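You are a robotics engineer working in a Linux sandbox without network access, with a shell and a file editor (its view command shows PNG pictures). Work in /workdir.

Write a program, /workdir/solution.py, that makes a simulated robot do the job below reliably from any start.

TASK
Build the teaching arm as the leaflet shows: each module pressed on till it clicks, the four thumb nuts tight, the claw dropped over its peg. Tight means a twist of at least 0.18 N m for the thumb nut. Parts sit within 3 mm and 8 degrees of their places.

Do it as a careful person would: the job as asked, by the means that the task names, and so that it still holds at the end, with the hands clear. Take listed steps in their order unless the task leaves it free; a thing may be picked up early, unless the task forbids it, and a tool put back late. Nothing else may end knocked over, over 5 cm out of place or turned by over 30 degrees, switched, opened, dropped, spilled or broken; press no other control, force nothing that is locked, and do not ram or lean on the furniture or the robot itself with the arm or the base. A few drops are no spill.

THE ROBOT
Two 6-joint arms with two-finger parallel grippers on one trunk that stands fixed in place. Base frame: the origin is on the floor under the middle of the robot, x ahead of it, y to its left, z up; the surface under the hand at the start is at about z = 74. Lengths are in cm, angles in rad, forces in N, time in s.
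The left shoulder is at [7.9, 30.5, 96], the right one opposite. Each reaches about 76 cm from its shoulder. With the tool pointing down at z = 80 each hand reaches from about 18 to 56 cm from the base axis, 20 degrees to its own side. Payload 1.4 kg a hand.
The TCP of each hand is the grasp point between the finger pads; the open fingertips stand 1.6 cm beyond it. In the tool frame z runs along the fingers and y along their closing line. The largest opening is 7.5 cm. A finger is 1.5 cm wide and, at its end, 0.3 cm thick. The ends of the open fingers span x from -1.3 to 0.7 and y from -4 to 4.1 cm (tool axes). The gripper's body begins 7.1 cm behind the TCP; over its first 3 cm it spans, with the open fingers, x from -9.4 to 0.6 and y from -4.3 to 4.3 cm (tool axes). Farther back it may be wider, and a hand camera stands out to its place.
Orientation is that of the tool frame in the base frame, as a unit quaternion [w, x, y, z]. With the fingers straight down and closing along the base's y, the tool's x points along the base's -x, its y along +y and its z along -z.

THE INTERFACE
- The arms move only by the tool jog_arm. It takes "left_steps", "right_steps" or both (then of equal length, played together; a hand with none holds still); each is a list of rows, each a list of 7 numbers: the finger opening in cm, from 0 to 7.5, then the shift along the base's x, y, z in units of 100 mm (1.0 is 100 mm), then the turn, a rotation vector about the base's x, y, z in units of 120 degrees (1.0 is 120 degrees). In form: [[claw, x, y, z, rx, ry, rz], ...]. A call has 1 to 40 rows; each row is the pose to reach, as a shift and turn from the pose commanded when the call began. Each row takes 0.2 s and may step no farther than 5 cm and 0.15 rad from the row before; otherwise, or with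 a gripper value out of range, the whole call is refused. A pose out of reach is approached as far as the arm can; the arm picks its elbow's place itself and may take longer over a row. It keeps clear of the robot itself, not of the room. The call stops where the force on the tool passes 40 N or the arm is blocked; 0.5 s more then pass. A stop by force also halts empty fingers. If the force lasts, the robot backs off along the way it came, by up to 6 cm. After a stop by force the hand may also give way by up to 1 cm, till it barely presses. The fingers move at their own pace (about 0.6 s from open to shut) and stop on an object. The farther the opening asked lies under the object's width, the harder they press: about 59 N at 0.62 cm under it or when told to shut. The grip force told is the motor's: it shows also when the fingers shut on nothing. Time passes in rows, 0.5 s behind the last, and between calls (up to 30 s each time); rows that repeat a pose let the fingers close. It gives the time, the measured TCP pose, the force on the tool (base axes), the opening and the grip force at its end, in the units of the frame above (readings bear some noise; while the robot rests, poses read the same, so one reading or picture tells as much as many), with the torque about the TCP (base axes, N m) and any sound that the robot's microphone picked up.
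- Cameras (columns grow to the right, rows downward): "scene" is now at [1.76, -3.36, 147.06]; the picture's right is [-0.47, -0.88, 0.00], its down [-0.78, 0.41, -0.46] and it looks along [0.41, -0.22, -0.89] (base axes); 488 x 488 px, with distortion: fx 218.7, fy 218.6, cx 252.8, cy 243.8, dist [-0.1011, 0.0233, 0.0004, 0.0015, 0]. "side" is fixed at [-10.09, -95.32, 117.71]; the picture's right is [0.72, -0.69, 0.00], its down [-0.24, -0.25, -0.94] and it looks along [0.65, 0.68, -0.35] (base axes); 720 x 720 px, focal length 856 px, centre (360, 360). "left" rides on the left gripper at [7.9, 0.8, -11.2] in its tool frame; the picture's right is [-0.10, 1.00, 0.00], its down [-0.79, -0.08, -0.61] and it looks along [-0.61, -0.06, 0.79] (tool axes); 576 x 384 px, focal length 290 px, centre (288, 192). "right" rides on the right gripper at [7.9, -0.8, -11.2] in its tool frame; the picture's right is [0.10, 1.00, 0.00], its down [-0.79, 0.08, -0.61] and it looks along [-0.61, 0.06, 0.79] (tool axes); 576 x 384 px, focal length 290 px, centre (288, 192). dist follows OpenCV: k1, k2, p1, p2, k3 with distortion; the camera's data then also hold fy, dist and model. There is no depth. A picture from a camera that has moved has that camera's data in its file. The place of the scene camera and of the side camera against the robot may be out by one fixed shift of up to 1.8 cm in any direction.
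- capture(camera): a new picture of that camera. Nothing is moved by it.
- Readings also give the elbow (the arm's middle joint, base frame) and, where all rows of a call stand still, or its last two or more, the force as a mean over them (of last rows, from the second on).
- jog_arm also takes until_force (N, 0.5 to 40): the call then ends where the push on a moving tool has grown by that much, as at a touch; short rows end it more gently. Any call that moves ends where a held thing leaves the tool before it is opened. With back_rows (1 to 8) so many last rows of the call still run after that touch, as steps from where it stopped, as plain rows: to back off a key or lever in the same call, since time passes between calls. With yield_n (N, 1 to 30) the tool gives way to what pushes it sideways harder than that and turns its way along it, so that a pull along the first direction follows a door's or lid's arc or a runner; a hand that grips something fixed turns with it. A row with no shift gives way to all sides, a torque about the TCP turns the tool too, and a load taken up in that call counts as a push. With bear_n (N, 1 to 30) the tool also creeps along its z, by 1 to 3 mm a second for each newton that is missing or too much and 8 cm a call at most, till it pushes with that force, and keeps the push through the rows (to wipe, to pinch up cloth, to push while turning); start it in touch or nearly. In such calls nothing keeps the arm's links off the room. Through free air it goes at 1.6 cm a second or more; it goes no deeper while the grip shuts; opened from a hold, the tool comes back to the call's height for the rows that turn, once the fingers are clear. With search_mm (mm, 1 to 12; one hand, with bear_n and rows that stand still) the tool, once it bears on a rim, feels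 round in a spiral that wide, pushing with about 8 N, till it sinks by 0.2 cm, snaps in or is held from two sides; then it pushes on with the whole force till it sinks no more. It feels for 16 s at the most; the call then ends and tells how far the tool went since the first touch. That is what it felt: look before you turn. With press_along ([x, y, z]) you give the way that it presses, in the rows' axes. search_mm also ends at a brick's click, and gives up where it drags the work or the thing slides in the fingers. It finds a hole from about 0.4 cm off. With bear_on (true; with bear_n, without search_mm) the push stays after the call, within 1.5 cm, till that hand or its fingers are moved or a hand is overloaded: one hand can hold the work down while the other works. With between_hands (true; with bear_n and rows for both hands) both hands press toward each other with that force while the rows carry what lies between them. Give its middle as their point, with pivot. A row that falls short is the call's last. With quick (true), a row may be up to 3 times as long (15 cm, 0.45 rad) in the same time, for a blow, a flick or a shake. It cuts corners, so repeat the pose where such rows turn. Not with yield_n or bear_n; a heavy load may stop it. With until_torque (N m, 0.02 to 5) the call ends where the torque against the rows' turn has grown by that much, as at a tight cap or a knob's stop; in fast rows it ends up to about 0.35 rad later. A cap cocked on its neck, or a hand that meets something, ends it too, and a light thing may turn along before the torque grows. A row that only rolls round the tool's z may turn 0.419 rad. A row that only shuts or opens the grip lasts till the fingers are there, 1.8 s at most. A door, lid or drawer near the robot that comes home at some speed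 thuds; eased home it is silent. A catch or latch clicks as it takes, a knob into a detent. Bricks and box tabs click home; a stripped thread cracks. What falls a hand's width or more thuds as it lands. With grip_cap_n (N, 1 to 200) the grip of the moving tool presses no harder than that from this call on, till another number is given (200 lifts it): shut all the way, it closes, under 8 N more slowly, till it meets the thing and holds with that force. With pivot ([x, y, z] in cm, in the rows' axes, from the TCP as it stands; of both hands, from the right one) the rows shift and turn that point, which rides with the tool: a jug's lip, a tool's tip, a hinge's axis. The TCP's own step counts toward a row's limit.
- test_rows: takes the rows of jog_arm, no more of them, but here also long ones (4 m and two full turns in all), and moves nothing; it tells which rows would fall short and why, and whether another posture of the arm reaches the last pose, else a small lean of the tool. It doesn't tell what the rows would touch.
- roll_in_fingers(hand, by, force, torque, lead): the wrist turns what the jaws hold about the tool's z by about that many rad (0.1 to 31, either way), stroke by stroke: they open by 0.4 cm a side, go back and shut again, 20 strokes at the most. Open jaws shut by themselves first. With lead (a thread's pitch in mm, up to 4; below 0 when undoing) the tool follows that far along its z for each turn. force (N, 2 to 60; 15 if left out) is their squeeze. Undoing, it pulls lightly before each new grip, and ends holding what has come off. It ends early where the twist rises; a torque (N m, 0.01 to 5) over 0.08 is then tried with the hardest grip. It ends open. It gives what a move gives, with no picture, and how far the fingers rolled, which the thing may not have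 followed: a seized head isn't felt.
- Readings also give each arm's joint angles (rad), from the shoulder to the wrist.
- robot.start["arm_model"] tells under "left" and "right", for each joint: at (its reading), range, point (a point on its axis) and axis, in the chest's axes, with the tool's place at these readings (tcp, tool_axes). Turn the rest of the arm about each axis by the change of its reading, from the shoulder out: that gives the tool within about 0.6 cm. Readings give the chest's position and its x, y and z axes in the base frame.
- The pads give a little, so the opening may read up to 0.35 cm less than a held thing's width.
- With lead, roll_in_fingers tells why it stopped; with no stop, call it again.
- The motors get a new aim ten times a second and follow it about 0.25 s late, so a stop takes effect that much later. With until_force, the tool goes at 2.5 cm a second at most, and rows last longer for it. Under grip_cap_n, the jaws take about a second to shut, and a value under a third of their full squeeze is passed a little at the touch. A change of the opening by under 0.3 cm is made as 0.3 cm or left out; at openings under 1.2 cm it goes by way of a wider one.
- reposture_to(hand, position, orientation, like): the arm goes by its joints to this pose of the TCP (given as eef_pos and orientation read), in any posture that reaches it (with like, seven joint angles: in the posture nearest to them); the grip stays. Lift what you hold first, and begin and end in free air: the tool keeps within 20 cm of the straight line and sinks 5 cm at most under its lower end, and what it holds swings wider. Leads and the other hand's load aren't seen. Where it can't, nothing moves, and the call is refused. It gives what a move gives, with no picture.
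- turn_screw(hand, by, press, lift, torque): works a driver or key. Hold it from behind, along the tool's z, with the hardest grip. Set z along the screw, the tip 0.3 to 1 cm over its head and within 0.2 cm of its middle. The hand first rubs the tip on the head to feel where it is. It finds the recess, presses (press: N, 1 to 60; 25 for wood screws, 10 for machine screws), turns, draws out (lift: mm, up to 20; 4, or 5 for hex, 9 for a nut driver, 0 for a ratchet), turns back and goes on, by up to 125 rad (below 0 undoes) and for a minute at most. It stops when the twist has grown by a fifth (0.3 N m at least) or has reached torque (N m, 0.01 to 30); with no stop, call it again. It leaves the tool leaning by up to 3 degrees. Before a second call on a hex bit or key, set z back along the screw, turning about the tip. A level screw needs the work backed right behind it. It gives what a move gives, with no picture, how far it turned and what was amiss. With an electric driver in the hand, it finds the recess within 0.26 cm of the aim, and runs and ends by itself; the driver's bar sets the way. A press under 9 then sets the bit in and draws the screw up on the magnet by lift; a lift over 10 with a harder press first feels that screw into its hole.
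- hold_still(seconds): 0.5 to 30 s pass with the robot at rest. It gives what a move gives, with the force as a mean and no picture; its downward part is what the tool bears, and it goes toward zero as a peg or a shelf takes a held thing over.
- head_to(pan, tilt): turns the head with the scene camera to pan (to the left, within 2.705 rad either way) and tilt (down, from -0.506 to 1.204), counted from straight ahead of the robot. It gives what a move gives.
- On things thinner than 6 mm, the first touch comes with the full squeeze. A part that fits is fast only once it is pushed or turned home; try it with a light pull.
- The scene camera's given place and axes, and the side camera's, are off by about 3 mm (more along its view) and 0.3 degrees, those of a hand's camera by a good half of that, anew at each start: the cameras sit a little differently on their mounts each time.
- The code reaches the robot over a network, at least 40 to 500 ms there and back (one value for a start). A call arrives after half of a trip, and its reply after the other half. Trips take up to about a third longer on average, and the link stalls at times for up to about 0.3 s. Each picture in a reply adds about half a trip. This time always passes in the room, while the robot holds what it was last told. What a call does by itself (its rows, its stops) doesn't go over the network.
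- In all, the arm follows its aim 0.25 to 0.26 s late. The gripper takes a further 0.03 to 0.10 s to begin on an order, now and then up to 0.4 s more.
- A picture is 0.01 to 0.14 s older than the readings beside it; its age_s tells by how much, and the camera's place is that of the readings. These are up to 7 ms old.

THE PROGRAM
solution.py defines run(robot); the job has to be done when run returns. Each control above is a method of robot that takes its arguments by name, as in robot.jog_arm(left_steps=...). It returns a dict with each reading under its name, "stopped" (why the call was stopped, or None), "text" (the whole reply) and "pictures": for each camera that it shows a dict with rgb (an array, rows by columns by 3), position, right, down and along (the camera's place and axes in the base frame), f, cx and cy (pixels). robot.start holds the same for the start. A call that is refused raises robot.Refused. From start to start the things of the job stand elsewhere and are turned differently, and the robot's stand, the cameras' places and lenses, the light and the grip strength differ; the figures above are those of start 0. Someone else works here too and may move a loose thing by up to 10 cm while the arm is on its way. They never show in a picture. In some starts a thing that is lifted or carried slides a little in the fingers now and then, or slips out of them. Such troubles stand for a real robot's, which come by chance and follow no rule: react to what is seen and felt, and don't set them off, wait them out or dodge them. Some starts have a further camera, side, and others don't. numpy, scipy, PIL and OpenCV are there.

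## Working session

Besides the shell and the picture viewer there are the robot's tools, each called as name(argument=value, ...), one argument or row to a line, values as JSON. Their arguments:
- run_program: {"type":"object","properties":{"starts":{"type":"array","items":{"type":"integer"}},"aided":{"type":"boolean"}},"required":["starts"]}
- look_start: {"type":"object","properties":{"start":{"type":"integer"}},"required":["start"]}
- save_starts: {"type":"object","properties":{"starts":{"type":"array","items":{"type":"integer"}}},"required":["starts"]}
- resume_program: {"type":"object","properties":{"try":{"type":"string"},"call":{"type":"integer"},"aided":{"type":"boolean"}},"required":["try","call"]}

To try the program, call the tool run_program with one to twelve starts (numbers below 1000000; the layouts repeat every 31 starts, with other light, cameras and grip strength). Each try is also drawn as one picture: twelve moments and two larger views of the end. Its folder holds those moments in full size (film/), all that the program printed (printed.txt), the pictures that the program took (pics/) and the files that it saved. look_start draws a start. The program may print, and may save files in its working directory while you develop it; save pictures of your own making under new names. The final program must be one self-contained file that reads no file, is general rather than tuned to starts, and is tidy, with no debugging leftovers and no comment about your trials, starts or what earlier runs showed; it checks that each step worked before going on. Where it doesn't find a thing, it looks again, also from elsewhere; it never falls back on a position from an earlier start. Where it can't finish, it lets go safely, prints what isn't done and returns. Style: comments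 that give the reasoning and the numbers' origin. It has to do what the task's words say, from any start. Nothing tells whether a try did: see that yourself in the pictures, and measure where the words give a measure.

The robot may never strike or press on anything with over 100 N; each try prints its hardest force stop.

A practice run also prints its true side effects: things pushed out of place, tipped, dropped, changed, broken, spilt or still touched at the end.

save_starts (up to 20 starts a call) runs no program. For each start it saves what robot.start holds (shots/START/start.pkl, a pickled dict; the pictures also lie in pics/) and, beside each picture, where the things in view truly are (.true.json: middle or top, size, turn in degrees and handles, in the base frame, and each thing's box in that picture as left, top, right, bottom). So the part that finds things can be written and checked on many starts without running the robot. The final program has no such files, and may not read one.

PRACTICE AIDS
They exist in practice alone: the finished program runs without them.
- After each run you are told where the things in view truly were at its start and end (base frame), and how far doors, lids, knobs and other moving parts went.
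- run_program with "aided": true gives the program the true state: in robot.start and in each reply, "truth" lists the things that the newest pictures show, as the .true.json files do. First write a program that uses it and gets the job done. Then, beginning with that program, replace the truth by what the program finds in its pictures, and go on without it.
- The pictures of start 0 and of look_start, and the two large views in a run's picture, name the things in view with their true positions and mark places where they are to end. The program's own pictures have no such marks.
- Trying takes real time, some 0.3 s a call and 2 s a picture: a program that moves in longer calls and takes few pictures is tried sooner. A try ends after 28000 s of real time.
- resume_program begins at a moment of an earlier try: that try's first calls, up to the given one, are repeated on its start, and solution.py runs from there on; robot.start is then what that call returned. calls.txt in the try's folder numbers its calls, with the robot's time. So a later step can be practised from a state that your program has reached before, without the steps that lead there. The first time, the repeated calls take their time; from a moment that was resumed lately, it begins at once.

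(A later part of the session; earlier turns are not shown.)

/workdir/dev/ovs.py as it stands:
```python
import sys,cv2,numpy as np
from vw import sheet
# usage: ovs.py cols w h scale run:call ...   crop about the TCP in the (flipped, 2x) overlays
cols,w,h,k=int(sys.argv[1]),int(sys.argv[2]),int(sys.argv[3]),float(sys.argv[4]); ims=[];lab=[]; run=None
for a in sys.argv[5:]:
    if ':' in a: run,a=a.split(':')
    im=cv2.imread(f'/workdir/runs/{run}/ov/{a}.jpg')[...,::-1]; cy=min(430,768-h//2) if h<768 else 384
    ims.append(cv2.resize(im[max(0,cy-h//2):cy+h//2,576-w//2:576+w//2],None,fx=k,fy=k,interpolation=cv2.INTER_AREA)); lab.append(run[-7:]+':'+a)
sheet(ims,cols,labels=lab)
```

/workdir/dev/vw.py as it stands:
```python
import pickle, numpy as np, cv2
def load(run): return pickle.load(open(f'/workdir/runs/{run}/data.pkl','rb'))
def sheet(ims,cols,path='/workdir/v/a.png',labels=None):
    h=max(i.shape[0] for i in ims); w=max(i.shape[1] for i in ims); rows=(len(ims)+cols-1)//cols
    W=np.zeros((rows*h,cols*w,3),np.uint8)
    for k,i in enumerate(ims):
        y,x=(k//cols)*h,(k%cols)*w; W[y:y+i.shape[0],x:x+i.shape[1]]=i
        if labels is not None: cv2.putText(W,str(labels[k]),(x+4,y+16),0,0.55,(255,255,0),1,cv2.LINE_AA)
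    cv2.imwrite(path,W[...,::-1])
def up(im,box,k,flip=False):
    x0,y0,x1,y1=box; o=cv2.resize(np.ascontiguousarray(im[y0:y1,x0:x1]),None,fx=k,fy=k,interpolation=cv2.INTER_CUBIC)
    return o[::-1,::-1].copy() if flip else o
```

run_program(
  starts=[324,325,326,327,328,329,330,331,332,333,334,335],
)

```text
start 324: the program ran to its end; ended at 1260 s after 685 calls; force stops 0; side effects: none; picture: runs/039_start324/film.png
truly, at the start (base frame, cm): arm base middle [50.3, 4.4, 77.2], turned -84.0 degrees; battery pack middle [40.2, -18.0, 74.9], turned -83.0 degrees; spacer middle [44.0, 46.3, 76.7], turned -84.0 degrees; spacer middle [44.5, 41.3, 76.7], turned -84.0 degrees; spacer middle [45.0, 36.3, 76.7], turned -84.0 degrees; spacer middle [45.5, 31.3, 76.7], turned -84.0 degrees; deck plate middle [57.9, 26.0, 75.7], turned -73.0 degrees; claw middle [72.1, -28.1, 75.1], turned -73.0 degrees; control board middle [48.4, -21.3, 75.2], turned -95.0 degrees; radio module middle [54.7, -21.3, 75.0], turned -86.0 degrees; base servo middle [37.8, 13.1, 76.6], turned -90.0 degrees; thumb nut middle [38.4, 45.7, 75.4], turned -84.0 degrees; thumb nut middle [38.9, 40.7, 75.4], turned -84.0 degrees; thumb nut middle [39.4, 35.7, 75.4], turned -84.0 degrees; thumb nut middle [40.0, 30.8, 75.4], turned -84.0 degrees; turret disc middle [50.3, -12.7, 75.1], turned -50.0 degrees
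truly, at the end (base frame, cm): arm base middle [50.3, 4.4, 77.2], turned -84.0 degrees; battery pack middle [47.3, -2.8, 76.3], turned -84.0 degrees; spacer middle [46.8, 3.7, 77.3], turned -144.0 degrees; spacer middle [45.8, 12.6, 77.3], turned -114.0 degrees; spacer middle [54.0, 4.4, 77.3], turned -113.0 degrees; spacer middle [53.0, 13.4, 77.3], turned -99.0 degrees; deck plate middle [49.8, 8.6, 79.5], turned -84.0 degrees; claw middle [50.8, -1.3, 94.7], turned -85.0 degrees; control board middle [54.0, -2.1, 76.6], turned -84.0 degrees; radio module middle [54.2, -3.5, 78.1], turned -84.0 degrees; base servo middle [49.9, 8.6, 78.1], turned -84.0 degrees; thumb nut middle [46.8, 3.7, 80.4], turned -135.0 degrees; thumb nut middle [45.8, 12.6, 80.4], turned -132.0 degrees; thumb nut middle [53.9, 4.5, 80.4], turned -118.0 degrees; thumb nut middle [53.0, 13.4, 80.4], turned -86.0 degrees; turret disc middle [49.9, 8.6, 81.0], turned -83.0 degrees
disc: it lies elsewhere than thought
forearm: stopped in row 4 (right hand): the held thing left the tool; the commanded pose is now the measured one
The teaching arm is built.

start 325: the program ran to its end; ended at 1486 s after 744 calls; force stops 0; side effects: none; picture: runs/039_start325/film.png
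truly, at the start (base frame, cm): arm base middle [51.0, -0.7, 77.2], turned -88.0 degrees; battery pack middle [41.1, -17.7, 74.9], turned -84.0 degrees; spacer middle [35.3, 39.8, 76.7], turned -67.0 degrees; spacer middle [37.2, 35.2, 76.7], turned -67.0 degrees; spacer middle [39.2, 30.6, 76.7], turned -67.0 degrees; spacer middle [41.1, 26.0, 76.7], turned -67.0 degrees; deck plate middle [58.7, 20.7, 75.7], turned -120.0 degrees; claw middle [73.0, -20.2, 75.1], turned -77.0 degrees; control board middle [33.7, -30.4, 75.2], turned -110.0 degrees; radio module middle [42.9, -40.4, 75.0], turned -94.0 degrees; base servo middle [32.8, 9.6, 76.6], turned -101.0 degrees; thumb nut middle [30.1, 37.6, 75.4], turned -67.0 degrees; thumb nut middle [32.1, 33.0, 75.4], turned -67.0 degrees; thumb nut middle [34.0, 28.4, 75.4], turned -67.0 degrees; thumb nut middle [36.0, 23.8, 75.4], turned -67.0 degrees; turret disc middle [54.6, -21.7, 75.1], turned -109.0 degrees
truly, at the end (base frame, cm): arm base middle [50.7, -0.5, 77.2], turned -87.0 degrees; battery pack middle [47.3, -7.4, 76.3], turned -87.0 degrees; spacer middle [47.2, -0.9, 77.3], turned -132.0 degrees; spacer middle [46.7, 8.1, 77.3], turned -102.0 degrees; spacer middle [54.3, -0.5, 77.3], turned -90.0 degrees; spacer middle [53.9, 8.4, 77.3], turned -87.0 degrees; deck plate middle [50.5, 3.8, 79.5], turned -87.0 degrees; claw middle [50.8, -6.1, 94.7], turned -88.0 degrees; control board middle [54.1, -7.1, 76.6], turned -87.0 degrees; radio module middle [54.1, -8.5, 78.1], turned -87.0 degrees; base servo middle [50.5, 3.7, 78.1], turned -87.0 degrees; thumb nut middle [47.1, -0.9, 80.4], turned -126.0 degrees; thumb nut middle [46.7, 8.0, 80.4], turned -113.0 degrees; thumb nut middle [54.3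, -0.6, 80.4], turned -79.0 degrees; thumb nut middle [53.9, 8.4, 80.4], turned -81.0 degrees; turret disc middle [50.5, 3.7, 81.0], turned -87.0 degrees
head: it lies elsewhere than thought
The teaching arm is built.

start 326: the program ran to its end; ended at 1645 s after 832 calls; force stops 0; side effects: none; picture: runs/039_start326/film.png
truly, at the start (base frame, cm): arm base middle [58.8, -0.5, 77.2], turned -90.0 degrees; battery pack middle [44.0, -9.1, 74.9], turned -94.0 degrees; spacer middle [53.9, 36.6, 76.7], turned -113.0 degrees; spacer middle [52.0, 32.0, 76.7], turned -113.0 degrees; spacer middle [50.0, 27.4, 76.7], turned -113.0 degrees; spacer middle [48.1, 22.8, 76.7], turned -113.0 degrees; deck plate middle [64.0, 22.3, 75.7], turned -87.0 degrees; claw middle [68.1, -32.1, 75.1], turned -105.0 degrees; control board middle [37.6, -22.0, 75.2], turned -134.0 degrees; radio module middle [52.7, -40.8, 75.0], turned -65.0 degrees; base servo middle [41.3, 14.0, 76.6], turned -82.0 degrees; thumb nut middle [48.7, 38.8, 75.4], turned -113.0 degrees; thumb nut middle [46.8, 34.2, 75.4], turned -113.0 degrees; thumb nut middle [44.9, 29.6, 75.4], turned -113.0 degrees; thumb nut middle [42.9, 25.0, 75.4], turned -113.0 degrees; turret disc middle [54.7, -18.9, 75.1], turned -70.0 degrees
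truly, at the end (base frame, cm): arm base middle [58.8, -0.4, 77.2], turned -90.0 degrees; battery pack middle [55.0, -7.2, 76.3], turned -90.0 degrees; spacer middle [55.1, -0.7, 77.3], turned -149.0 degrees; spacer middle [55.1, 8.3, 77.3], turned -148.0 degrees; spacer middle [62.4, -0.7, 77.3], turned -136.0 degrees; spacer middle [62.3, 8.2, 77.3], turned -120.0 degrees; deck plate middle [58.8, 3.8, 79.5], turned -90.0 degrees; claw middle [58.5, -6.1, 94.7], turned -90.0 degrees; control board middle [61.8, -7.2, 76.6], turned -90.0 degrees; radio module middle [61.8, -8.6, 78.1], turned -90.0 degrees; base servo middle [58.7, 3.8, 78.1], turned -90.0 degrees; thumb nut middle [55.2, -0.7, 80.4], turned -140.0 degrees; thumb nut middle [55.1, 8.3, 80.4], turned -140.0 degrees; thumb nut middle [62.4, -0.7, 80.4], turned -126.0 degrees; thumb nut middle [62.3, 8.3, 80.4], turned -132.0 degrees; turret disc middle [58.7, 3.8, 81.0], turned -91.0 degrees
radio: it lies elsewhere than thought
The teaching arm is built.

start 327: the program ran to its end; ended at 1831 s after 840 calls; force stops 0; side effects: none; picture: runs/039_start327/film.png
truly, at the start (base frame, cm): arm base middle [55.6, -2.7, 77.2], turned -87.0 degrees; battery pack middle [41.6, -12.6, 74.9], turned -53.0 degrees; spacer middle [49.1, 40.5, 76.7], turned -85.0 degrees; spacer middle [49.5, 35.5, 76.7], turned -85.0 degrees; spacer middle [49.9, 30.5, 76.7], turned -85.0 degrees; spacer middle [50.3, 25.6, 76.7], turned -85.0 degrees; deck plate middle [60.5, 19.0, 75.7], turned -107.0 degrees; claw middle [67.5, -33.3, 75.1], turned -86.0 degrees; control board middle [47.0, -21.0, 75.2], turned -69.0 degrees; radio module middle [44.1, -27.2, 75.0], turned -116.0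 degrees; base servo middle [45.1, 8.4, 76.6], turned -83.0 degrees; thumb nut middle [43.6, 40.1, 75.4], turned -85.0 degrees; thumb nut middle [44.0, 35.1, 75.4], turned -85.0 degrees; thumb nut middle [44.4, 30.1, 75.4], turned -85.0 degrees; thumb nut middle [44.8, 25.1, 75.4], turned -85.0 degrees; turret disc middle [57.3, -19.6, 75.1], turned -98.0 degrees
truly, at the end (base frame, cm): arm base middle [55.6, -2.6, 77.2], turned -87.0 degrees; battery pack middle [52.1, -9.6, 76.3], turned -87.0 degrees; spacer middle [52.0, -3.1, 77.3], turned -147.0 degrees; spacer middle [51.6, 6.0, 77.3], turned -117.0 degrees; spacer middle [59.2, -2.7, 77.3], turned -117.0 degrees; spacer middle [58.8, 6.3, 77.3], turned -102.0 degrees; deck plate middle [55.4, 1.6, 79.5], turned -87.0 degrees; claw middle [55.5, -8.3, 94.7], turned -90.0 degrees; control board middle [58.9, -9.2, 76.6], turned -88.0 degrees; radio module middle [59.0, -10.6, 78.1], turned -88.0 degrees; base servo middle [55.4, 1.6, 78.1], turned -87.0 degrees; thumb nut middle [52.0, -3.0, 80.4], turned -140.0 degrees; thumb nut middle [51.6, 6.0, 80.4], turned -108.0 degrees; thumb nut middle [59.2, -2.7, 80.4], turned -166.0 degrees; thumb nut middle [58.8, 6.3, 80.4], turned -93.0 degrees; turret disc middle [55.4, 1.6, 81.0], turned -88.0 degrees
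battery: it lies elsewhere than thought
The teaching arm is built.

start 328: the program ran to its end; ended at 1472 s after 796 calls; force stops 0; side effects: none; picture: runs/039_start328/film.png
truly, at the start (base frame, cm): arm base middle [49.6, -0.6, 77.2], turned -85.0 degrees; battery pack middle [35.9, -8.3, 74.9], turned -106.0 degrees; spacer middle [36.4, 40.9, 76.7], turned -64.0 degrees; spacer middle [38.6, 36.5, 76.7], turned -64.0 degrees; spacer middle [40.8, 32.0, 76.7], turned -64.0 degrees; spacer middle [43.1, 27.5, 76.7], turned -64.0 degrees; deck plate middle [55.7, 21.9, 75.7], turned -85.0 degrees; claw middle [56.3, -27.9, 75.1], turned -109.0 degrees; control board middle [47.5, -27.0, 75.2], turned -77.0 degrees; radio module middle [33.7, -24.8, 75.0], turned -76.0 degrees; base servo middle [36.8, 9.9, 76.6], turned -98.0 degrees; thumb nut middle [31.4, 38.4, 75.4], turned -64.0 degrees; thumb nut middle [33.6, 34.0, 75.4], turned -64.0 degrees; thumb nut middle [35.8, 29.5, 75.4], turned -64.0 degrees; thumb nut middle [38.0, 25.0, 75.4], turned -64.0 degrees; turret disc middle [57.7, -17.0, 75.1], turned -90.0 degrees
truly, at the end (base frame, cm): arm base middle [49.6, -0.4, 77.2], turned -84.0 degrees; battery pack middle [46.5, -7.5, 76.3], turned -84.0 degrees; spacer middle [46.0, -1.0, 77.3], turned -129.0 degrees; spacer middle [45.1, 7.9, 77.3], turned -99.0 degrees; spacer middle [53.2, -0.3, 77.3], turned -99.0 degrees; spacer middle [52.3, 8.6, 77.3], turned -85.0 degrees; deck plate middle [49.1, 3.8, 79.5], turned -84.0 degrees; claw middle [49.9, -6.1, 94.7], turned -86.0 degrees; control board middle [53.2, -6.9, 76.6], turned -84.0 degrees; radio module middle [53.4, -8.3, 78.1], turned -85.0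 degrees; base servo middle [49.2, 3.8, 78.1], turned -84.0 degrees; thumb nut middle [46.0, -1.0, 80.4], turned -124.0 degrees; thumb nut middle [45.1, 7.9, 80.4], turned -107.0 degrees; thumb nut middle [53.2, -0.3, 80.4], turned -162.0 degrees; thumb nut middle [52.3, 8.6, 80.4], turned -70.0 degrees; turret disc middle [49.2, 3.8, 81.0], turned -84.0 degrees
board: it lies elsewhere than thought
The teaching arm is built.

start 329: the program ran to its end; ended at 1345 s after 731 calls; force stops 0; side effects: none; picture: runs/039_start329/film.png
truly, at the start (base frame, cm): arm base middle [50.2, 0.5, 77.2], turned -93.0 degrees; battery pack middle [37.6, -10.2, 74.9], turned -64.0 degrees; spacer middle [44.8, 38.4, 76.7], turned -81.0 degrees; spacer middle [45.6, 33.5, 76.7], turned -81.0 degrees; spacer middle [46.4, 28.5, 76.7], turned -81.0 degrees; spacer middle [47.2, 23.6, 76.7], turned -81.0 degrees; deck plate middle [60.8, 23.0, 75.7], turned -89.0 degrees; claw middle [64.3, -33.9, 75.1], turned -111.0 degrees; control board middle [37.6, -19.7, 75.2], turned -100.0 degrees; radio module middle [45.9, -29.2, 75.0], turned -89.0 degrees; base servo middle [35.0, 12.9, 76.6], turned -50.0 degrees; thumb nut middle [39.3, 37.5, 75.4], turned -81.0 degrees; thumb nut middle [40.1, 32.6, 75.4], turned -81.0 degrees; thumb nut middle [40.9, 27.6, 75.4], turned -81.0 degrees; thumb nut middle [41.7, 22.7, 75.4], turned -81.0 degrees; turret disc middle [52.0, -18.2, 75.1], turned -65.0 degrees
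truly, at the end (base frame, cm): arm base middle [50.2, 0.6, 77.2], turned -93.0 degrees; battery pack middle [46.0, -6.0, 76.3], turned -93.0 degrees; spacer middle [46.6, 0.5, 77.3], turned -123.0 degrees; spacer middle [47.1, 9.5, 77.3], turned -108.0 degrees; spacer middle [53.7, 0.1, 77.3], turned -108.0 degrees; spacer middle [54.3, 9.1, 77.3], turned -94.0 degrees; deck plate middle [50.4, 4.8, 79.5], turned -94.0 degrees; claw middle [49.7, -5.1, 94.7], turned -95.0 degrees; control board middle [52.8, -6.4, 76.6], turned -93.0 degrees; radio module middle [52.7, -7.7, 78.1], turned -94.0 degrees; base servo middle [50.4, 4.8, 78.1], turned -93.0 degrees; thumb nut middle [46.6, 0.5, 80.4], turned -115.0 degrees; thumb nut middle [47.1, 9.5, 80.4], turned -114.0 degrees; thumb nut middle [53.7, 0.1, 80.4], turned -99.0 degrees; thumb nut middle [54.3, 9.1, 80.4], turned -98.0 degrees; turret disc middle [50.4, 4.8, 81.0], turned -93.0 degrees
radio: it lies elsewhere than thought
The teaching arm is built.

start 330: the program ran to its end; ended at 1347 s after 707 calls; force stops 0; side effects: none; picture: runs/039_start330/film.png
truly, at the start (base frame, cm): arm base middle [51.9, -4.7, 77.2], turned -82.0 degrees; battery pack middle [41.8, -27.1, 74.9], turned -90.0 degrees; spacer middle [48.1, 37.2, 76.7], turned -76.0 degrees; spacer middle [49.3, 32.4, 76.7], turned -76.0 degrees; spacer middle [50.5, 27.5, 76.7], turned -76.0 degrees; spacer middle [51.6, 22.6, 76.7], turned -76.0 degrees; deck plate middle [62.8, 16.1, 75.7], turned -90.0 degrees; claw middle [64.7, -39.3, 75.1], turned -88.0 degrees; control board middle [43.8, -37.1, 75.2], turned -124.0 degrees; radio module middle [55.5, -36.6, 75.0], turned -66.0 degrees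; base servo middle [51.9, 12.0, 76.6], turned -95.0 degrees; thumb nut middle [42.7, 35.9, 75.4], turned -76.0 degrees; thumb nut middle [43.8, 31.0, 75.4], turned -76.0 degrees; thumb nut middle [45.0, 26.2, 75.4], turned -76.0 degrees; thumb nut middle [46.2, 21.3, 75.4], turned -76.0 degrees; turret disc middle [50.8, -22.4, 75.1], turned -99.0 degrees
truly, at the end (base frame, cm): arm base middle [51.9, -4.7, 77.2], turned -82.0 degrees; battery pack middle [49.2, -11.9, 76.3], turned -82.0 degrees; spacer middle [48.4, -5.5, 77.3], turned -127.0 degrees; spacer middle [47.1, 3.4, 77.3], turned -111.0 degrees; spacer middle [55.5, -4.4, 77.3], turned -112.0 degrees; spacer middle [54.1, 4.5, 77.3], turned -97.0 degrees; deck plate middle [51.2, -0.5, 79.5], turned -82.0 degrees; claw middle [52.7, -10.2, 94.7], turned -82.0 degrees; control board middle [55.9, -10.9, 76.6], turned -81.0 degrees; radio module middle [56.1, -12.3, 78.1], turned -82.0 degrees; base servo middle [51.3, -0.5, 78.1], turned -81.0 degrees; thumb nut middle [48.4, -5.5, 80.4], turned -133.0 degrees; thumb nut middle [47.0, 3.4, 80.4], turned -101.0 degrees; thumb nut middle [55.5, -4.4, 80.4], turned -100.0 degrees; thumb nut middle [54.2, 4.5, 80.4], turned -88.0 degrees; turret disc middle [51.3, -0.5, 81.0], turned -81.0 degrees
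The teaching arm is built.

start 331: the program ran to its end; ended at 1719 s after 863 calls; force stops 0; side effects: none; picture: runs/039_start331/film.png
truly, at the start (base frame, cm): arm base middle [51.6, -2.1, 77.2], turned -104.0 degrees; battery pack middle [37.2, -9.2, 74.9], turned -109.0 degrees; spacer middle [56.8, 39.3, 76.7], turned -114.0 degrees; spacer middle [54.8, 34.7, 76.7], turned -114.0 degrees; spacer middle [52.8, 30.1, 76.7], turned -114.0 degrees; spacer middle [50.7, 25.5, 76.7], turned -114.0 degrees; deck plate middle [66.5, 21.9, 75.7], turned -94.0 degrees; claw middle [73.1, -29.5, 75.1], turned -69.0 degrees; control board middle [43.8, -32.2, 75.2], turned -134.0 degrees; radio module middle [50.8, -41.5, 75.0], turned -92.0 degrees; base servo middle [53.2, 16.1, 76.6], turned -109.0 degrees; thumb nut middle [51.7, 41.5, 75.4], turned -114.0 degrees; thumb nut middle [49.7, 37.0, 75.4], turned -114.0 degrees; thumb nut middle [47.6, 32.4, 75.4], turned -114.0 degrees; thumb nut middle [45.6, 27.8, 75.4], turned -114.0 degrees; turret disc middle [54.2, -22.7, 75.1], turned -110.0 degrees
truly, at the end (base frame, cm): arm base middle [51.6, -1.9, 77.2], turned -104.0 degrees; battery pack middle [46.3, -7.6, 76.3], turned -104.0 degrees; spacer middle [48.0, -1.4, 77.3], turned -163.0 degrees; spacer middle [50.1, 7.4, 77.3], turned -149.0 degrees; spacer middle [55.0, -3.0, 77.3], turned -133.0 degrees; spacer middle [57.1, 5.7, 77.3], turned -148.0 degrees; deck plate middle [52.6, 2.1, 79.5], turned -104.0 degrees; claw middle [50.0, -7.4, 94.7], turned -105.0 degrees; control board middle [52.9, -9.2, 76.6], turned -103.0 degrees; radio module middle [52.6, -10.6, 78.1], turned -103.0 degrees; base servo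 middle [52.6, 2.2, 78.1], turned -103.0 degrees; thumb nut middle [48.0, -1.4, 80.4], turned -156.0 degrees; thumb nut middle [50.2, 7.4, 80.4], turned -142.0 degrees; thumb nut middle [55.0, -3.1, 80.4], turned -157.0 degrees; thumb nut middle [57.2, 5.7, 80.4], turned -131.0 degrees; turret disc middle [52.6, 2.2, 81.0], turned -104.0 degrees
spacer 1: it meets something on its way down
The teaching arm is built.

start 332: the program ran to its end; ended at 2052 s after 1013 calls; force stops 0; side effects: none; picture: runs/039_start332/film.png
truly, at the start (base frame, cm): arm base middle [48.6, 3.4, 77.2], turned -86.0 degrees; battery pack middle [40.1, -15.7, 74.9], turned -95.0 degrees; spacer middle [50.2, 46.3, 76.7], turned -108.0 degrees; spacer middle [48.7, 41.6, 76.7], turned -108.0 degrees; spacer middle [47.1, 36.8, 76.7], turned -108.0 degrees; spacer middle [45.6, 32.0, 76.7], turned -108.0 degrees; deck plate middle [60.0, 26.1, 75.7], turned -90.0 degrees; claw middle [62.3, -30.6, 75.1], turned -61.0 degrees; control board middle [47.0, -23.0, 75.2], turned -84.0 degrees; radio module middle [33.3, -22.4, 75.0], turned -95.0 degrees; base servo middle [34.1, 18.3, 76.6], turned -84.0 degrees; thumb nut middle [44.8, 48.0, 75.4], turned -108.0 degrees; thumb nut middle [43.3, 43.3, 75.4], turned -108.0 degrees; thumb nut middle [41.8, 38.5, 75.4], turned -108.0 degrees; thumb nut middle [40.3, 33.7, 75.4], turned -108.0 degrees; turret disc middle [47.3, -14.7, 75.1], turned -95.0 degrees
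truly, at the end (base frame, cm): arm base middle [48.6, 3.9, 77.2], turned -86.0 degrees; battery pack middle [45.3, -3.1, 76.3], turned -86.0 degrees; spacer middle [45.0, 3.4, 77.3], turned -161.0 degrees; spacer middle [44.4, 12.4, 77.3], turned -146.0 degrees; spacer middle [52.1, 3.8, 77.3], turned -147.0 degrees; spacer middle [51.6, 12.9, 77.3], turned -132.0 degrees; deck plate middle [48.3, 8.1, 79.5], turned -87.0 degrees; claw middle [48.8, -1.8, 94.7], turned -88.0 degrees; control board middle [52.0, -2.7, 76.6], turned -86.0 degrees; radio module middle [52.1, -4.1, 78.1], turned -87.0 degrees; base servo middle [48.3, 8.1, 78.1], turned -86.0 degrees; thumb nut middle [45.0, 3.4, 80.4], turned 163.0 degrees; thumb nut middle [44.4, 12.4, 80.4], turned -143.0 degrees; thumb nut middle [52.2, 3.8, 80.4], turned 166.0 degrees; thumb nut middle [51.6, 12.8, 80.4], turned -139.0 degrees; turret disc middle [48.3, 8.1, 81.0], turned -86.0 degrees
nut 1: it does not get tight
The teaching arm is built.

start 333: the program ran to its end; ended at 696 s after 391 calls; force stops 5, the hardest at 54 N; side effects: ta nut2 is still touched; picture: runs/039_start333/film.png
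truly, at the start (base frame, cm): arm base middle [58.3, -4.3, 77.2], turned -92.0 degrees; battery pack middle [43.6, -19.8, 74.9], turned -81.0 degrees; spacer middle [55.6, 35.7, 76.7], turned -94.0 degrees; spacer middle [55.3, 30.7, 76.7], turned -94.0 degrees; spacer middle [54.9, 25.7, 76.7], turned -94.0 degrees; spacer middle [54.5, 20.7, 76.7], turned -94.0 degrees; deck plate middle [71.8, 17.6, 75.7], turned -85.0 degrees; claw middle [65.7, -40.1, 75.1], turned -109.0 degrees; control board middle [41.9, -29.7, 75.2], turned -58.0 degrees; radio module middle [49.8, -44.0, 75.0], turned -79.0 degrees; base servo middle [47.3, 4.5, 76.6], turned -110.0 degrees; thumb nut middle [50.0, 36.1, 75.4], turned -94.0 degrees; thumb nut middle [49.7, 31.1, 75.4], turned -94.0 degrees; thumb nut middle [49.3, 26.1, 75.4], turned -94.0 degrees; thumb nut middle [49.0, 21.1, 75.4], turned -94.0 degrees; turret disc middle [59.5, -25.7, 75.1], turned -68.0 degrees
truly, at the end (base frame, cm): arm base middle [58.1, -4.2, 77.2], turned -91.0 degrees; battery pack middle [54.3, -10.9, 76.3], turned -91.0 degrees; spacer middle [54.6, -4.5, 77.3], turned -120.0 degrees; spacer middle [54.7, 4.5, 77.3], turned -120.0 degrees; spacer middle [61.8, -4.6, 77.3], turned -121.0 degrees; spacer middle [61.9, 4.4, 77.3], turned -106.0 degrees; deck plate middle [58.3, 0.0, 79.5], turned -91.0 degrees; claw middle [65.7, -40.1, 75.1], turned -109.0 degrees; control board middle [61.0, -11.0, 76.6], turned -91.0 degrees; radio module middle [61.0, -12.4, 78.1], turned -91.0 degrees; base servo middle [58.2, 0.0, 78.1], turned -91.0 degrees; thumb nut middle [50.1, 36.1, 75.4], turned -94.0 degrees; thumb nut middle [49.7, 31.1, 75.4], turned -94.0 degrees; thumb nut middle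 [29.3, 42.6, 96.9], turned -83.0 degrees; thumb nut middle [61.9, 4.4, 80.4], turned -96.0 degrees; turret disc middle [59.5, -25.7, 75.1], turned -68.0 degrees
radio: it lies elsewhere than thought
nut 2: stopped in row 12 (left hand): the held thing left the tool; the commanded pose is now the measured one
nut 2: it lies elsewhere than thought
nut 2: it lies elsewhere than thought
nut 2: stopped in row 5 (left hand): the force on the tool passed its limit at 43 N (the readings are from after the stop); the commanded pose is now the measured one
nut 2: stopped in row 3 (left hand): the force on the tool passed its limit at 49 N (the readings are from after the stop); the commanded pose is now the measured one
nut 2: stopped in row 3 (left hand): the force on the tool passed its limit at 53 N (the readings are from after the stop); the commanded pose is now the measured one
nut 2: stopped in row 3 (left hand): the force on the tool passed its limit at 54 N (the readings are from after the stop); the commanded pose is now the measured one
stopped in row 3 (left hand): the force on the tool passed its limit at 48 N (the readings are from after the stop); the commanded pose is now the measured one
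Not done: nut 2, nut 3, nut 4, disc, shoulder, upper, elbow, forearm, head, claw

start 334: the program ran to its end; ended at 1385 s after 857 calls; force stops 0; side effects: none; picture: runs/039_start334/film.png
truly, at the start (base frame, cm): arm base middle [48.5, -3.2, 77.2], turned -90.0 degrees; battery pack middle [36.9, -19.1, 74.9], turned -55.0 degrees; spacer middle [52.2, 39.9, 76.7], turned -94.0 degrees; spacer middle [51.8, 34.9, 76.7], turned -94.0 degrees; spacer middle [51.5, 30.0, 76.7], turned -94.0 degrees; spacer middle [51.2, 25.0, 76.7], turned -94.0 degrees; deck plate middle [61.2, 22.9, 75.7], turned -88.0 degrees; claw middle [63.1, -32.0, 75.1], turned -83.0 degrees; control board middle [44.6, -21.3, 75.2], turned -91.0 degrees; radio module middle [47.0, -33.3, 75.0], turned -85.0 degrees; base servo middle [35.3, 12.1, 76.6], turned -67.0 degrees; thumb nut middle [46.6, 40.3, 75.4], turned -94.0 degrees; thumb nut middle [46.2, 35.3, 75.4], turned -94.0 degrees; thumb nut middle [45.9, 30.3, 75.4], turned -94.0 degrees; thumb nut middle [45.6, 25.3, 75.4], turned -94.0 degrees; turret disc middle [54.6, -19.9, 75.1], turned -116.0 degrees
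truly, at the end (base frame, cm): arm base middle [48.2, -2.9, 77.2], turned -89.0 degrees; battery pack middle [44.7, -9.7, 76.3], turned -89.0 degrees; spacer middle [44.6, -3.2, 77.3], turned -148.0 degrees; spacer middle [44.4, 5.8, 77.3], turned -134.0 degrees; spacer middle [51.9, -3.1, 77.3], turned -119.0 degrees; spacer middle [51.6, 5.9, 77.3], turned -119.0 degrees; deck plate middle [48.1, 1.4, 79.5], turned -88.0 degrees; claw middle [48.3, -8.5, 94.7], turned -89.0 degrees; control board middle [51.4, -9.6, 76.6], turned -89.0 degrees; radio module middle [51.4, -11.0, 78.1], turned -89.0 degrees; base servo middle [48.1, 1.3, 78.1], turned -88.0 degrees; thumb nut middle [44.6, -3.2, 80.4], turned -147.0 degrees; thumb nut middle [44.4, 5.7, 80.4], turned -142.0 degrees; thumb nut middle [51.8, -3.1, 80.4], turned -129.0 degrees; thumb nut middle [51.6, 5.9, 80.4], turned -118.0 degrees; turret disc middle [48.1, 1.3, 81.0], turned -89.0 degrees
The teaching arm is built.

start 335: the program ran to its end; ended at 1432 s after 812 calls; force stops 0; side effects: none; picture: runs/039_start335/film.png
truly, at the start (base frame, cm): arm base middle [53.1, -5.6, 77.2], turned -93.0 degrees; battery pack middle [38.4, -15.4, 74.9], turned -98.0 degrees; spacer middle [46.1, 35.3, 76.7], turned -81.0 degrees; spacer middle [46.9, 30.4, 76.7], turned -81.0 degrees; spacer middle [47.7, 25.5, 76.7], turned -81.0 degrees; spacer middle [48.5, 20.5, 76.7], turned -81.0 degrees; deck plate middle [60.2, 16.2, 75.7], turned -86.0 degrees; claw middle [71.7, -35.7, 75.1], turned -79.0 degrees; control board middle [35.1, -33.7, 75.2], turned -61.0 degrees; radio module middle [42.6, -37.9, 75.0], turned -125.0 degrees; base servo middle [42.7, 10.6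, 76.6], turned -112.0 degrees; thumb nut middle [40.6, 34.5, 75.4], turned -81.0 degrees; thumb nut middle [41.4, 29.5, 75.4], turned -81.0 degrees; thumb nut middle [42.1, 24.6, 75.4], turned -81.0 degrees; thumb nut middle [42.9, 19.6, 75.4], turned -81.0 degrees; turret disc middle [49.0, -22.0, 75.1], turned -78.0 degrees
truly, at the end (base frame, cm): arm base middle [52.9, -5.4, 77.2], turned -92.0 degrees; battery pack middle [48.9, -12.0, 76.3], turned -92.0 degrees; spacer middle [49.3, -5.6, 77.3], turned -122.0 degrees; spacer middle [49.7, 3.4, 77.3], turned -107.0 degrees; spacer middle [56.5, -5.9, 77.3], turned -108.0 degrees; spacer middle [56.9, 3.1, 77.3], turned -107.0 degrees; deck plate middle [53.0, -1.3, 79.5], turned -92.0 degrees; claw middle [52.7, -11.1, 94.7], turned -92.0 degrees; control board middle [55.7, -12.3, 76.6], turned -92.0 degrees; radio module middle [55.6, -13.7, 78.1], turned -92.0 degrees; base servo middle [53.1, -1.2, 78.1], turned -92.0 degrees; thumb nut middle [49.3, -5.6, 80.4], turned -129.0 degrees; thumb nut middle [49.7, 3.4, 80.4], turned -97.0 degrees; thumb nut middle [56.5, -5.9, 80.4], turned -113.0 degrees; thumb nut middle [56.8, 3.1, 80.4], turned -87.0 degrees; turret disc middle [53.1, -1.2, 81.0], turned -93.0 degrees
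battery: stopped in row 4 (right hand): the held thing left the tool; the commanded pose is now the measured one
The teaching arm is built.
```

```bash
cd /workdir; awk '/===== nut 2/{p=1} p' runs/039_start333/log.txt | grep -v " look \|trial\|slide " | cut -c1-210 | head -90
```

```text
[339 576s] ===== nut 2 left 90 53 cost 1.5 4.9 3.9
[341 580s]   approach (3.77 -0.35 -2.56|0.5 -0.8 -0.1) moved (-0.00 -0.00 0.00|0.0 -0.0 0.0)
[343 582s]   approach (1.64 -0.19 -1.38|-0.2 0.2 0.1) moved (-0.00 0.00 0.00|0.0 -0.1 0.0)
[344 584s]   gripped 2.44 55.7 [-1.3  0.3  2.4] (-0.05 0.01 -0.04|-0.2 0.2 0.1)
[346 586s]   lifted (-0.05 -0.01 -0.01|-0.1 0.0 -0.0) 0.77 2.44
[347 590s]    HEARD thud stopped in row 12 (left hand): the held thing left the tool; the commanded pose is now the measured one
[347 590s] SETBACK nut 2 stopped in row 12 (left hand): the held thing left the tool; the commanded pose is now the measured one | fit:2636 set_on:2611 bring:2355 travel:1576 jog:1046
[348 591s] SEEK nut 2 [60.4  12.25 74.01]
[350 593s]    relock nut 2 0.03 [65.43 12.49 74.02] 0 -102
[356 605s]    examined nut 2 5 [57.58 18.18 75.53] 174.0
[356 605s] ===== righting nut 2 5 1
[358 615s]    relock nut 2 0.56 [59.44 18.37 75.5 ] 5 -74
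[358 615s]   approach (4.84 1.10 -3.10|0.8 -7.0 -21.5) moved (1.54 0.13 -0.05|1.0 -6.4 -22.6)
[358 615s] SETBACK nut 2 it lies elsewhere than thought | fit:2636 set_on:2588 stand_up:2581 relay:2527 pick:2457
[358 615s] ===== righting nut 2 5 1
[360 620s]    relock nut 2 0.58 [60.69 17.1  75.37] 5 -110
[360 620s]   approach (2.72 -1.43 -1.96|-6.8 -0.4 29.4) moved (-1.14 -0.17 0.41|-6.8 0.3 29.8)
[360 620s] SETBACK nut 2 it lies elsewhere than thought | fit:2636 set_on:2588 stand_up:2581 relay:2527 pick:2457
[360 620s] ===== righting nut 2 5 1
[362 625s]   approach (3.30 0.92 -2.78|1.3 0.4 1.2) moved (-0.13 0.03 0.03|1.1 -0.1 0.5)
[364 627s]   approach (1.67 0.63 -1.17|1.0 0.6 -0.2) moved (-0.15 0.03 0.04|1.5 0.1 0.7)
[365 630s]   gripped 2.42 56.0 [ 1.9 -0.4  2.3] (-0.19 -0.09 -0.21|-0.2 0.4 -0.3)
[367 632s]   lifted (0.21 -0.01 -0.21|-4.5 -18.4 -1.7) 0.66 2.42
[372 650s]    HEARD None stopped in row 5 (left hand): the force on the tool passed its limit at 43 N (the readings are from after the stop); the commanded pose is now the measured one
[372 650s] SETBACK nut 2 stopped in row 5 (left hand): the force on the tool passed its limit at 43 N (the readings are from after the stop); the commanded pose is now the measured one | fit:2636 set_on:2588 st
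[378 676s]    HEARD None stopped in row 3 (left hand): the force on the tool passed its limit at 49 N (the readings are from after the stop); the commanded pose is now the measured one
[378 676s] SETBACK nut 2 stopped in row 3 (left hand): the force on the tool passed its limit at 49 N (the readings are from after the stop); the commanded pose is now the measured one | fit:2631 free_hands:255
[382 680s]    HEARD None stopped in row 3 (left hand): the force on the tool passed its limit at 53 N (the readings are from after the stop); the commanded pose is now the measured one
[382 680s] SETBACK nut 2 stopped in row 3 (left hand): the force on the tool passed its limit at 53 N (the readings are from after the stop); the commanded pose is now the measured one | fit:2631 free_hands:255
[386 684s]    HEARD None stopped in row 3 (left hand): the force on the tool passed its limit at 54 N (the readings are from after the stop); the commanded pose is now the measured one
[386 684s] SETBACK nut 2 stopped in row 3 (left hand): the force on the tool passed its limit at 54 N (the readings are from after the stop); the commanded pose is now the measured one | fit:2631 free_hands:255
[390 688s]    HEARD None stopped in row 3 (left hand): the force on the tool passed its limit at 48 N (the readings are from after the stop); the commanded pose is now the measured one
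[391 696s] END ['nut 2', 'nut 3', 'nut 4', 'disc', 'shoulder', 'upper', 'elbow', 'forearm', 'head', 'claw']
[391 696s] real 1633 cpu 78
```

```bash
cd /workdir/dev; awk '/SEEK nut 2/{p=1} p' ../runs/039_start333/log.txt | grep "trial\|slide \|\[36[0-9].*look\|\[37[0-9].*look" | cut -c1-150 | head -60; python ovs.py 4 560 520 0.72 039_start333:350 352 354 356 358 360 362 364 367 371 377 381
```

```text
[350 593s]    trial nut 2 1 [58.06 18.22 75.22] -90 lean 1 support 0.73 edges 4.9 colours 306
[350 593s]    trial nut 2 2 [56.82 18.22 75.21] -90 lean 1 support 0.72 edges 4.9 colours 305
[350 593s]    trial nut 2 0 [57.71 18.2  74.01] -115 lean 0 support 0.71 edges 5.0 colours 272
[350 593s]    trial nut 2 3 [57.33 18.63 76.02] -141 lean 2 support 0.61 edges 4.0 colours 250
[356 605s]    trial nut 2 5 [57.58 18.18 75.53] -81 lean 6 support 0.68 edges 13.7 colours 385
[356 605s]    trial nut 2 1 [58.03 17.93 74.8 ] -114 lean 4 support 0.59 edges 6.9 colours 538
[356 605s]    trial nut 2 1 [57.79 18.73 74.99] -21 lean 3 support 0.51 edges 5.5 colours 424
[358 615s]    trial nut 2 5 [59.4  18.34 75.41] -103 lean 4 support 0.70 edges 6.2 colours 516
[358 615s]    trial nut 2 5 [57.97 18.19 75.73] -114 lean 4 support 0.74 edges 7.5 colours 423
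[360 620s] look base:0.54 tray:0.77 deck:0.75 servo:0.78 elbow:0.80 spacer 1:0.74 spacer 3:0.76 nut 2:0.27
[360 620s] look base:0.53 tray:0.76 deck:0.75 servo:0.78 elbow:0.81 spacer 1:0.75 spacer 3:0.76 nut 2:0.58
[360 620s] look base:0.53 tray:0.76 deck:0.75 servo:0.78 elbow:0.80 spacer 1:0.75 spacer 3:0.76 nut 2:0.63
[360 620s]    trial nut 2 5 [61.36 16.92 75.21] -62 lean 3 support 0.63 edges 3.9 colours 543
[360 620s] look base:0.54 tray:0.80 deck:0.75 servo:0.78 elbow:0.80 spacer 1:0.75 spacer 3:0.76 nut 2:0.76
[360 620s]    trial nut 2 5 [58.   18.12 75.9 ] -74 lean 2 support 0.76 edges 9.7 colours 472
[360 620s] look base:0.53 tray:0.80 deck:0.75 servo:0.78 elbow:0.80 spacer 1:0.75 spacer 3:0.76 nut 2:0.76
[362 625s] look base:0.49 tray:0.70 deck:0.81 elbow:0.78 spacer 1:0.70 nut 1:0.78 nut 2:0.65 nut 3:0.83
[364 627s] look base:0.64 tray:0.65 deck:0.83 elbow:0.80 spacer 1:0.77 nut 2:0.61
[367 632s] look base:0.76 tray:0.77 elbow:0.83 nut 2:0.41
[367 632s] look base:0.77 tray:0.76 elbow:0.83 nut 2:0.66
[367 632s]    slide 0 0 (0.21 -0.01 -0.21|-4.5 -18.4 -1.7) 0.66 47 least 0.55
[370 647s] look tray:0.84 nut 2:0.71
[377 674s] look tray:0.82 nut 2:0.69 nut 3:0.83[ WARN:0@0.062] global loadsave.cpp:275 findDecoder imread_('/workdir/runs/039_start333/ov/371.jpg'): can't open/read file: check file path/integrity
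Traceback (most recent call last):
  File "/workdir/dev/ovs.py", line 7, in <module>
    im=cv2.imread(f'/workdir/runs/{run}/ov/{a}.jpg')[...,::-1]; cy=min(430,768-h//2) if h<768 else 384
       ~~~~~~~~~~~~~~~~~~~~~~~~~~~~~~~~~~~~~~~~~~~~~^^^^^^^^^^
TypeError: 'NoneType' object is not subscriptable
```

View /workdir/v/a.png

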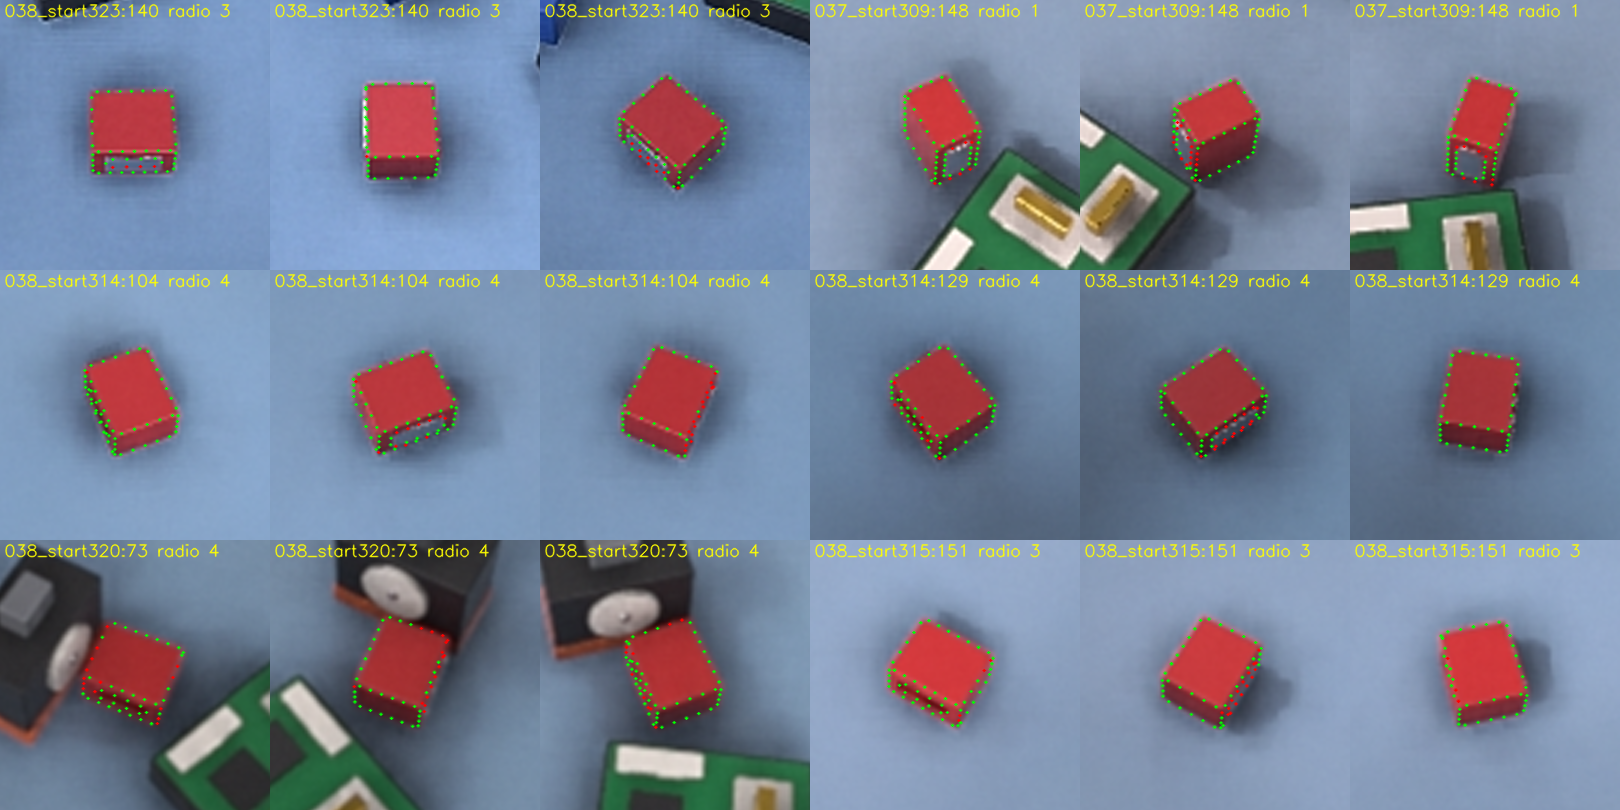

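```bash
cd /workdir/dev; ls ../runs/039_start333/ov | sort -n | tail -12 | tr '\n' ' '; python ovs.py 4 560 520 0.72 039_start333:350 352 354 356 358 360 362 364 367 370 377; sed -n 366,392p ../runs/039_start333/calls.txt | cut -c1-120
```

```text
354.jpg 356.jpg 358.jpg 360.jpg 362.jpg 364.jpg 367.jpg 370.jpg 377.jpg 381.jpg 385.jpg 389.jpg 366 631.6 s jog_arm
367 631.9 s capture
368 641.4 s jog_arm
369 647.0 s jog_arm
370 647.1 s capture
371 648.9 s jog_arm
372 650.4 s jog_arm
373 651.4 s jog_arm
374 660.5 s jog_arm
375 669.1 s jog_arm
376 674.2 s jog_arm
377 674.2 s capture
378 675.6 s jog_arm
379 676.6 s jog_arm
380 678.2 s jog_arm
381 678.3 s capture
382 679.6 s jog_arm
383 680.6 s jog_arm
384 682.1 s jog_arm
385 682.3 s capture
386 683.7 s jog_arm
387 684.7 s jog_arm
388 686.3 s jog_arm
389 686.4 s capture
390 687.7 s jog_arm
391 696.4 s jog_arm
```

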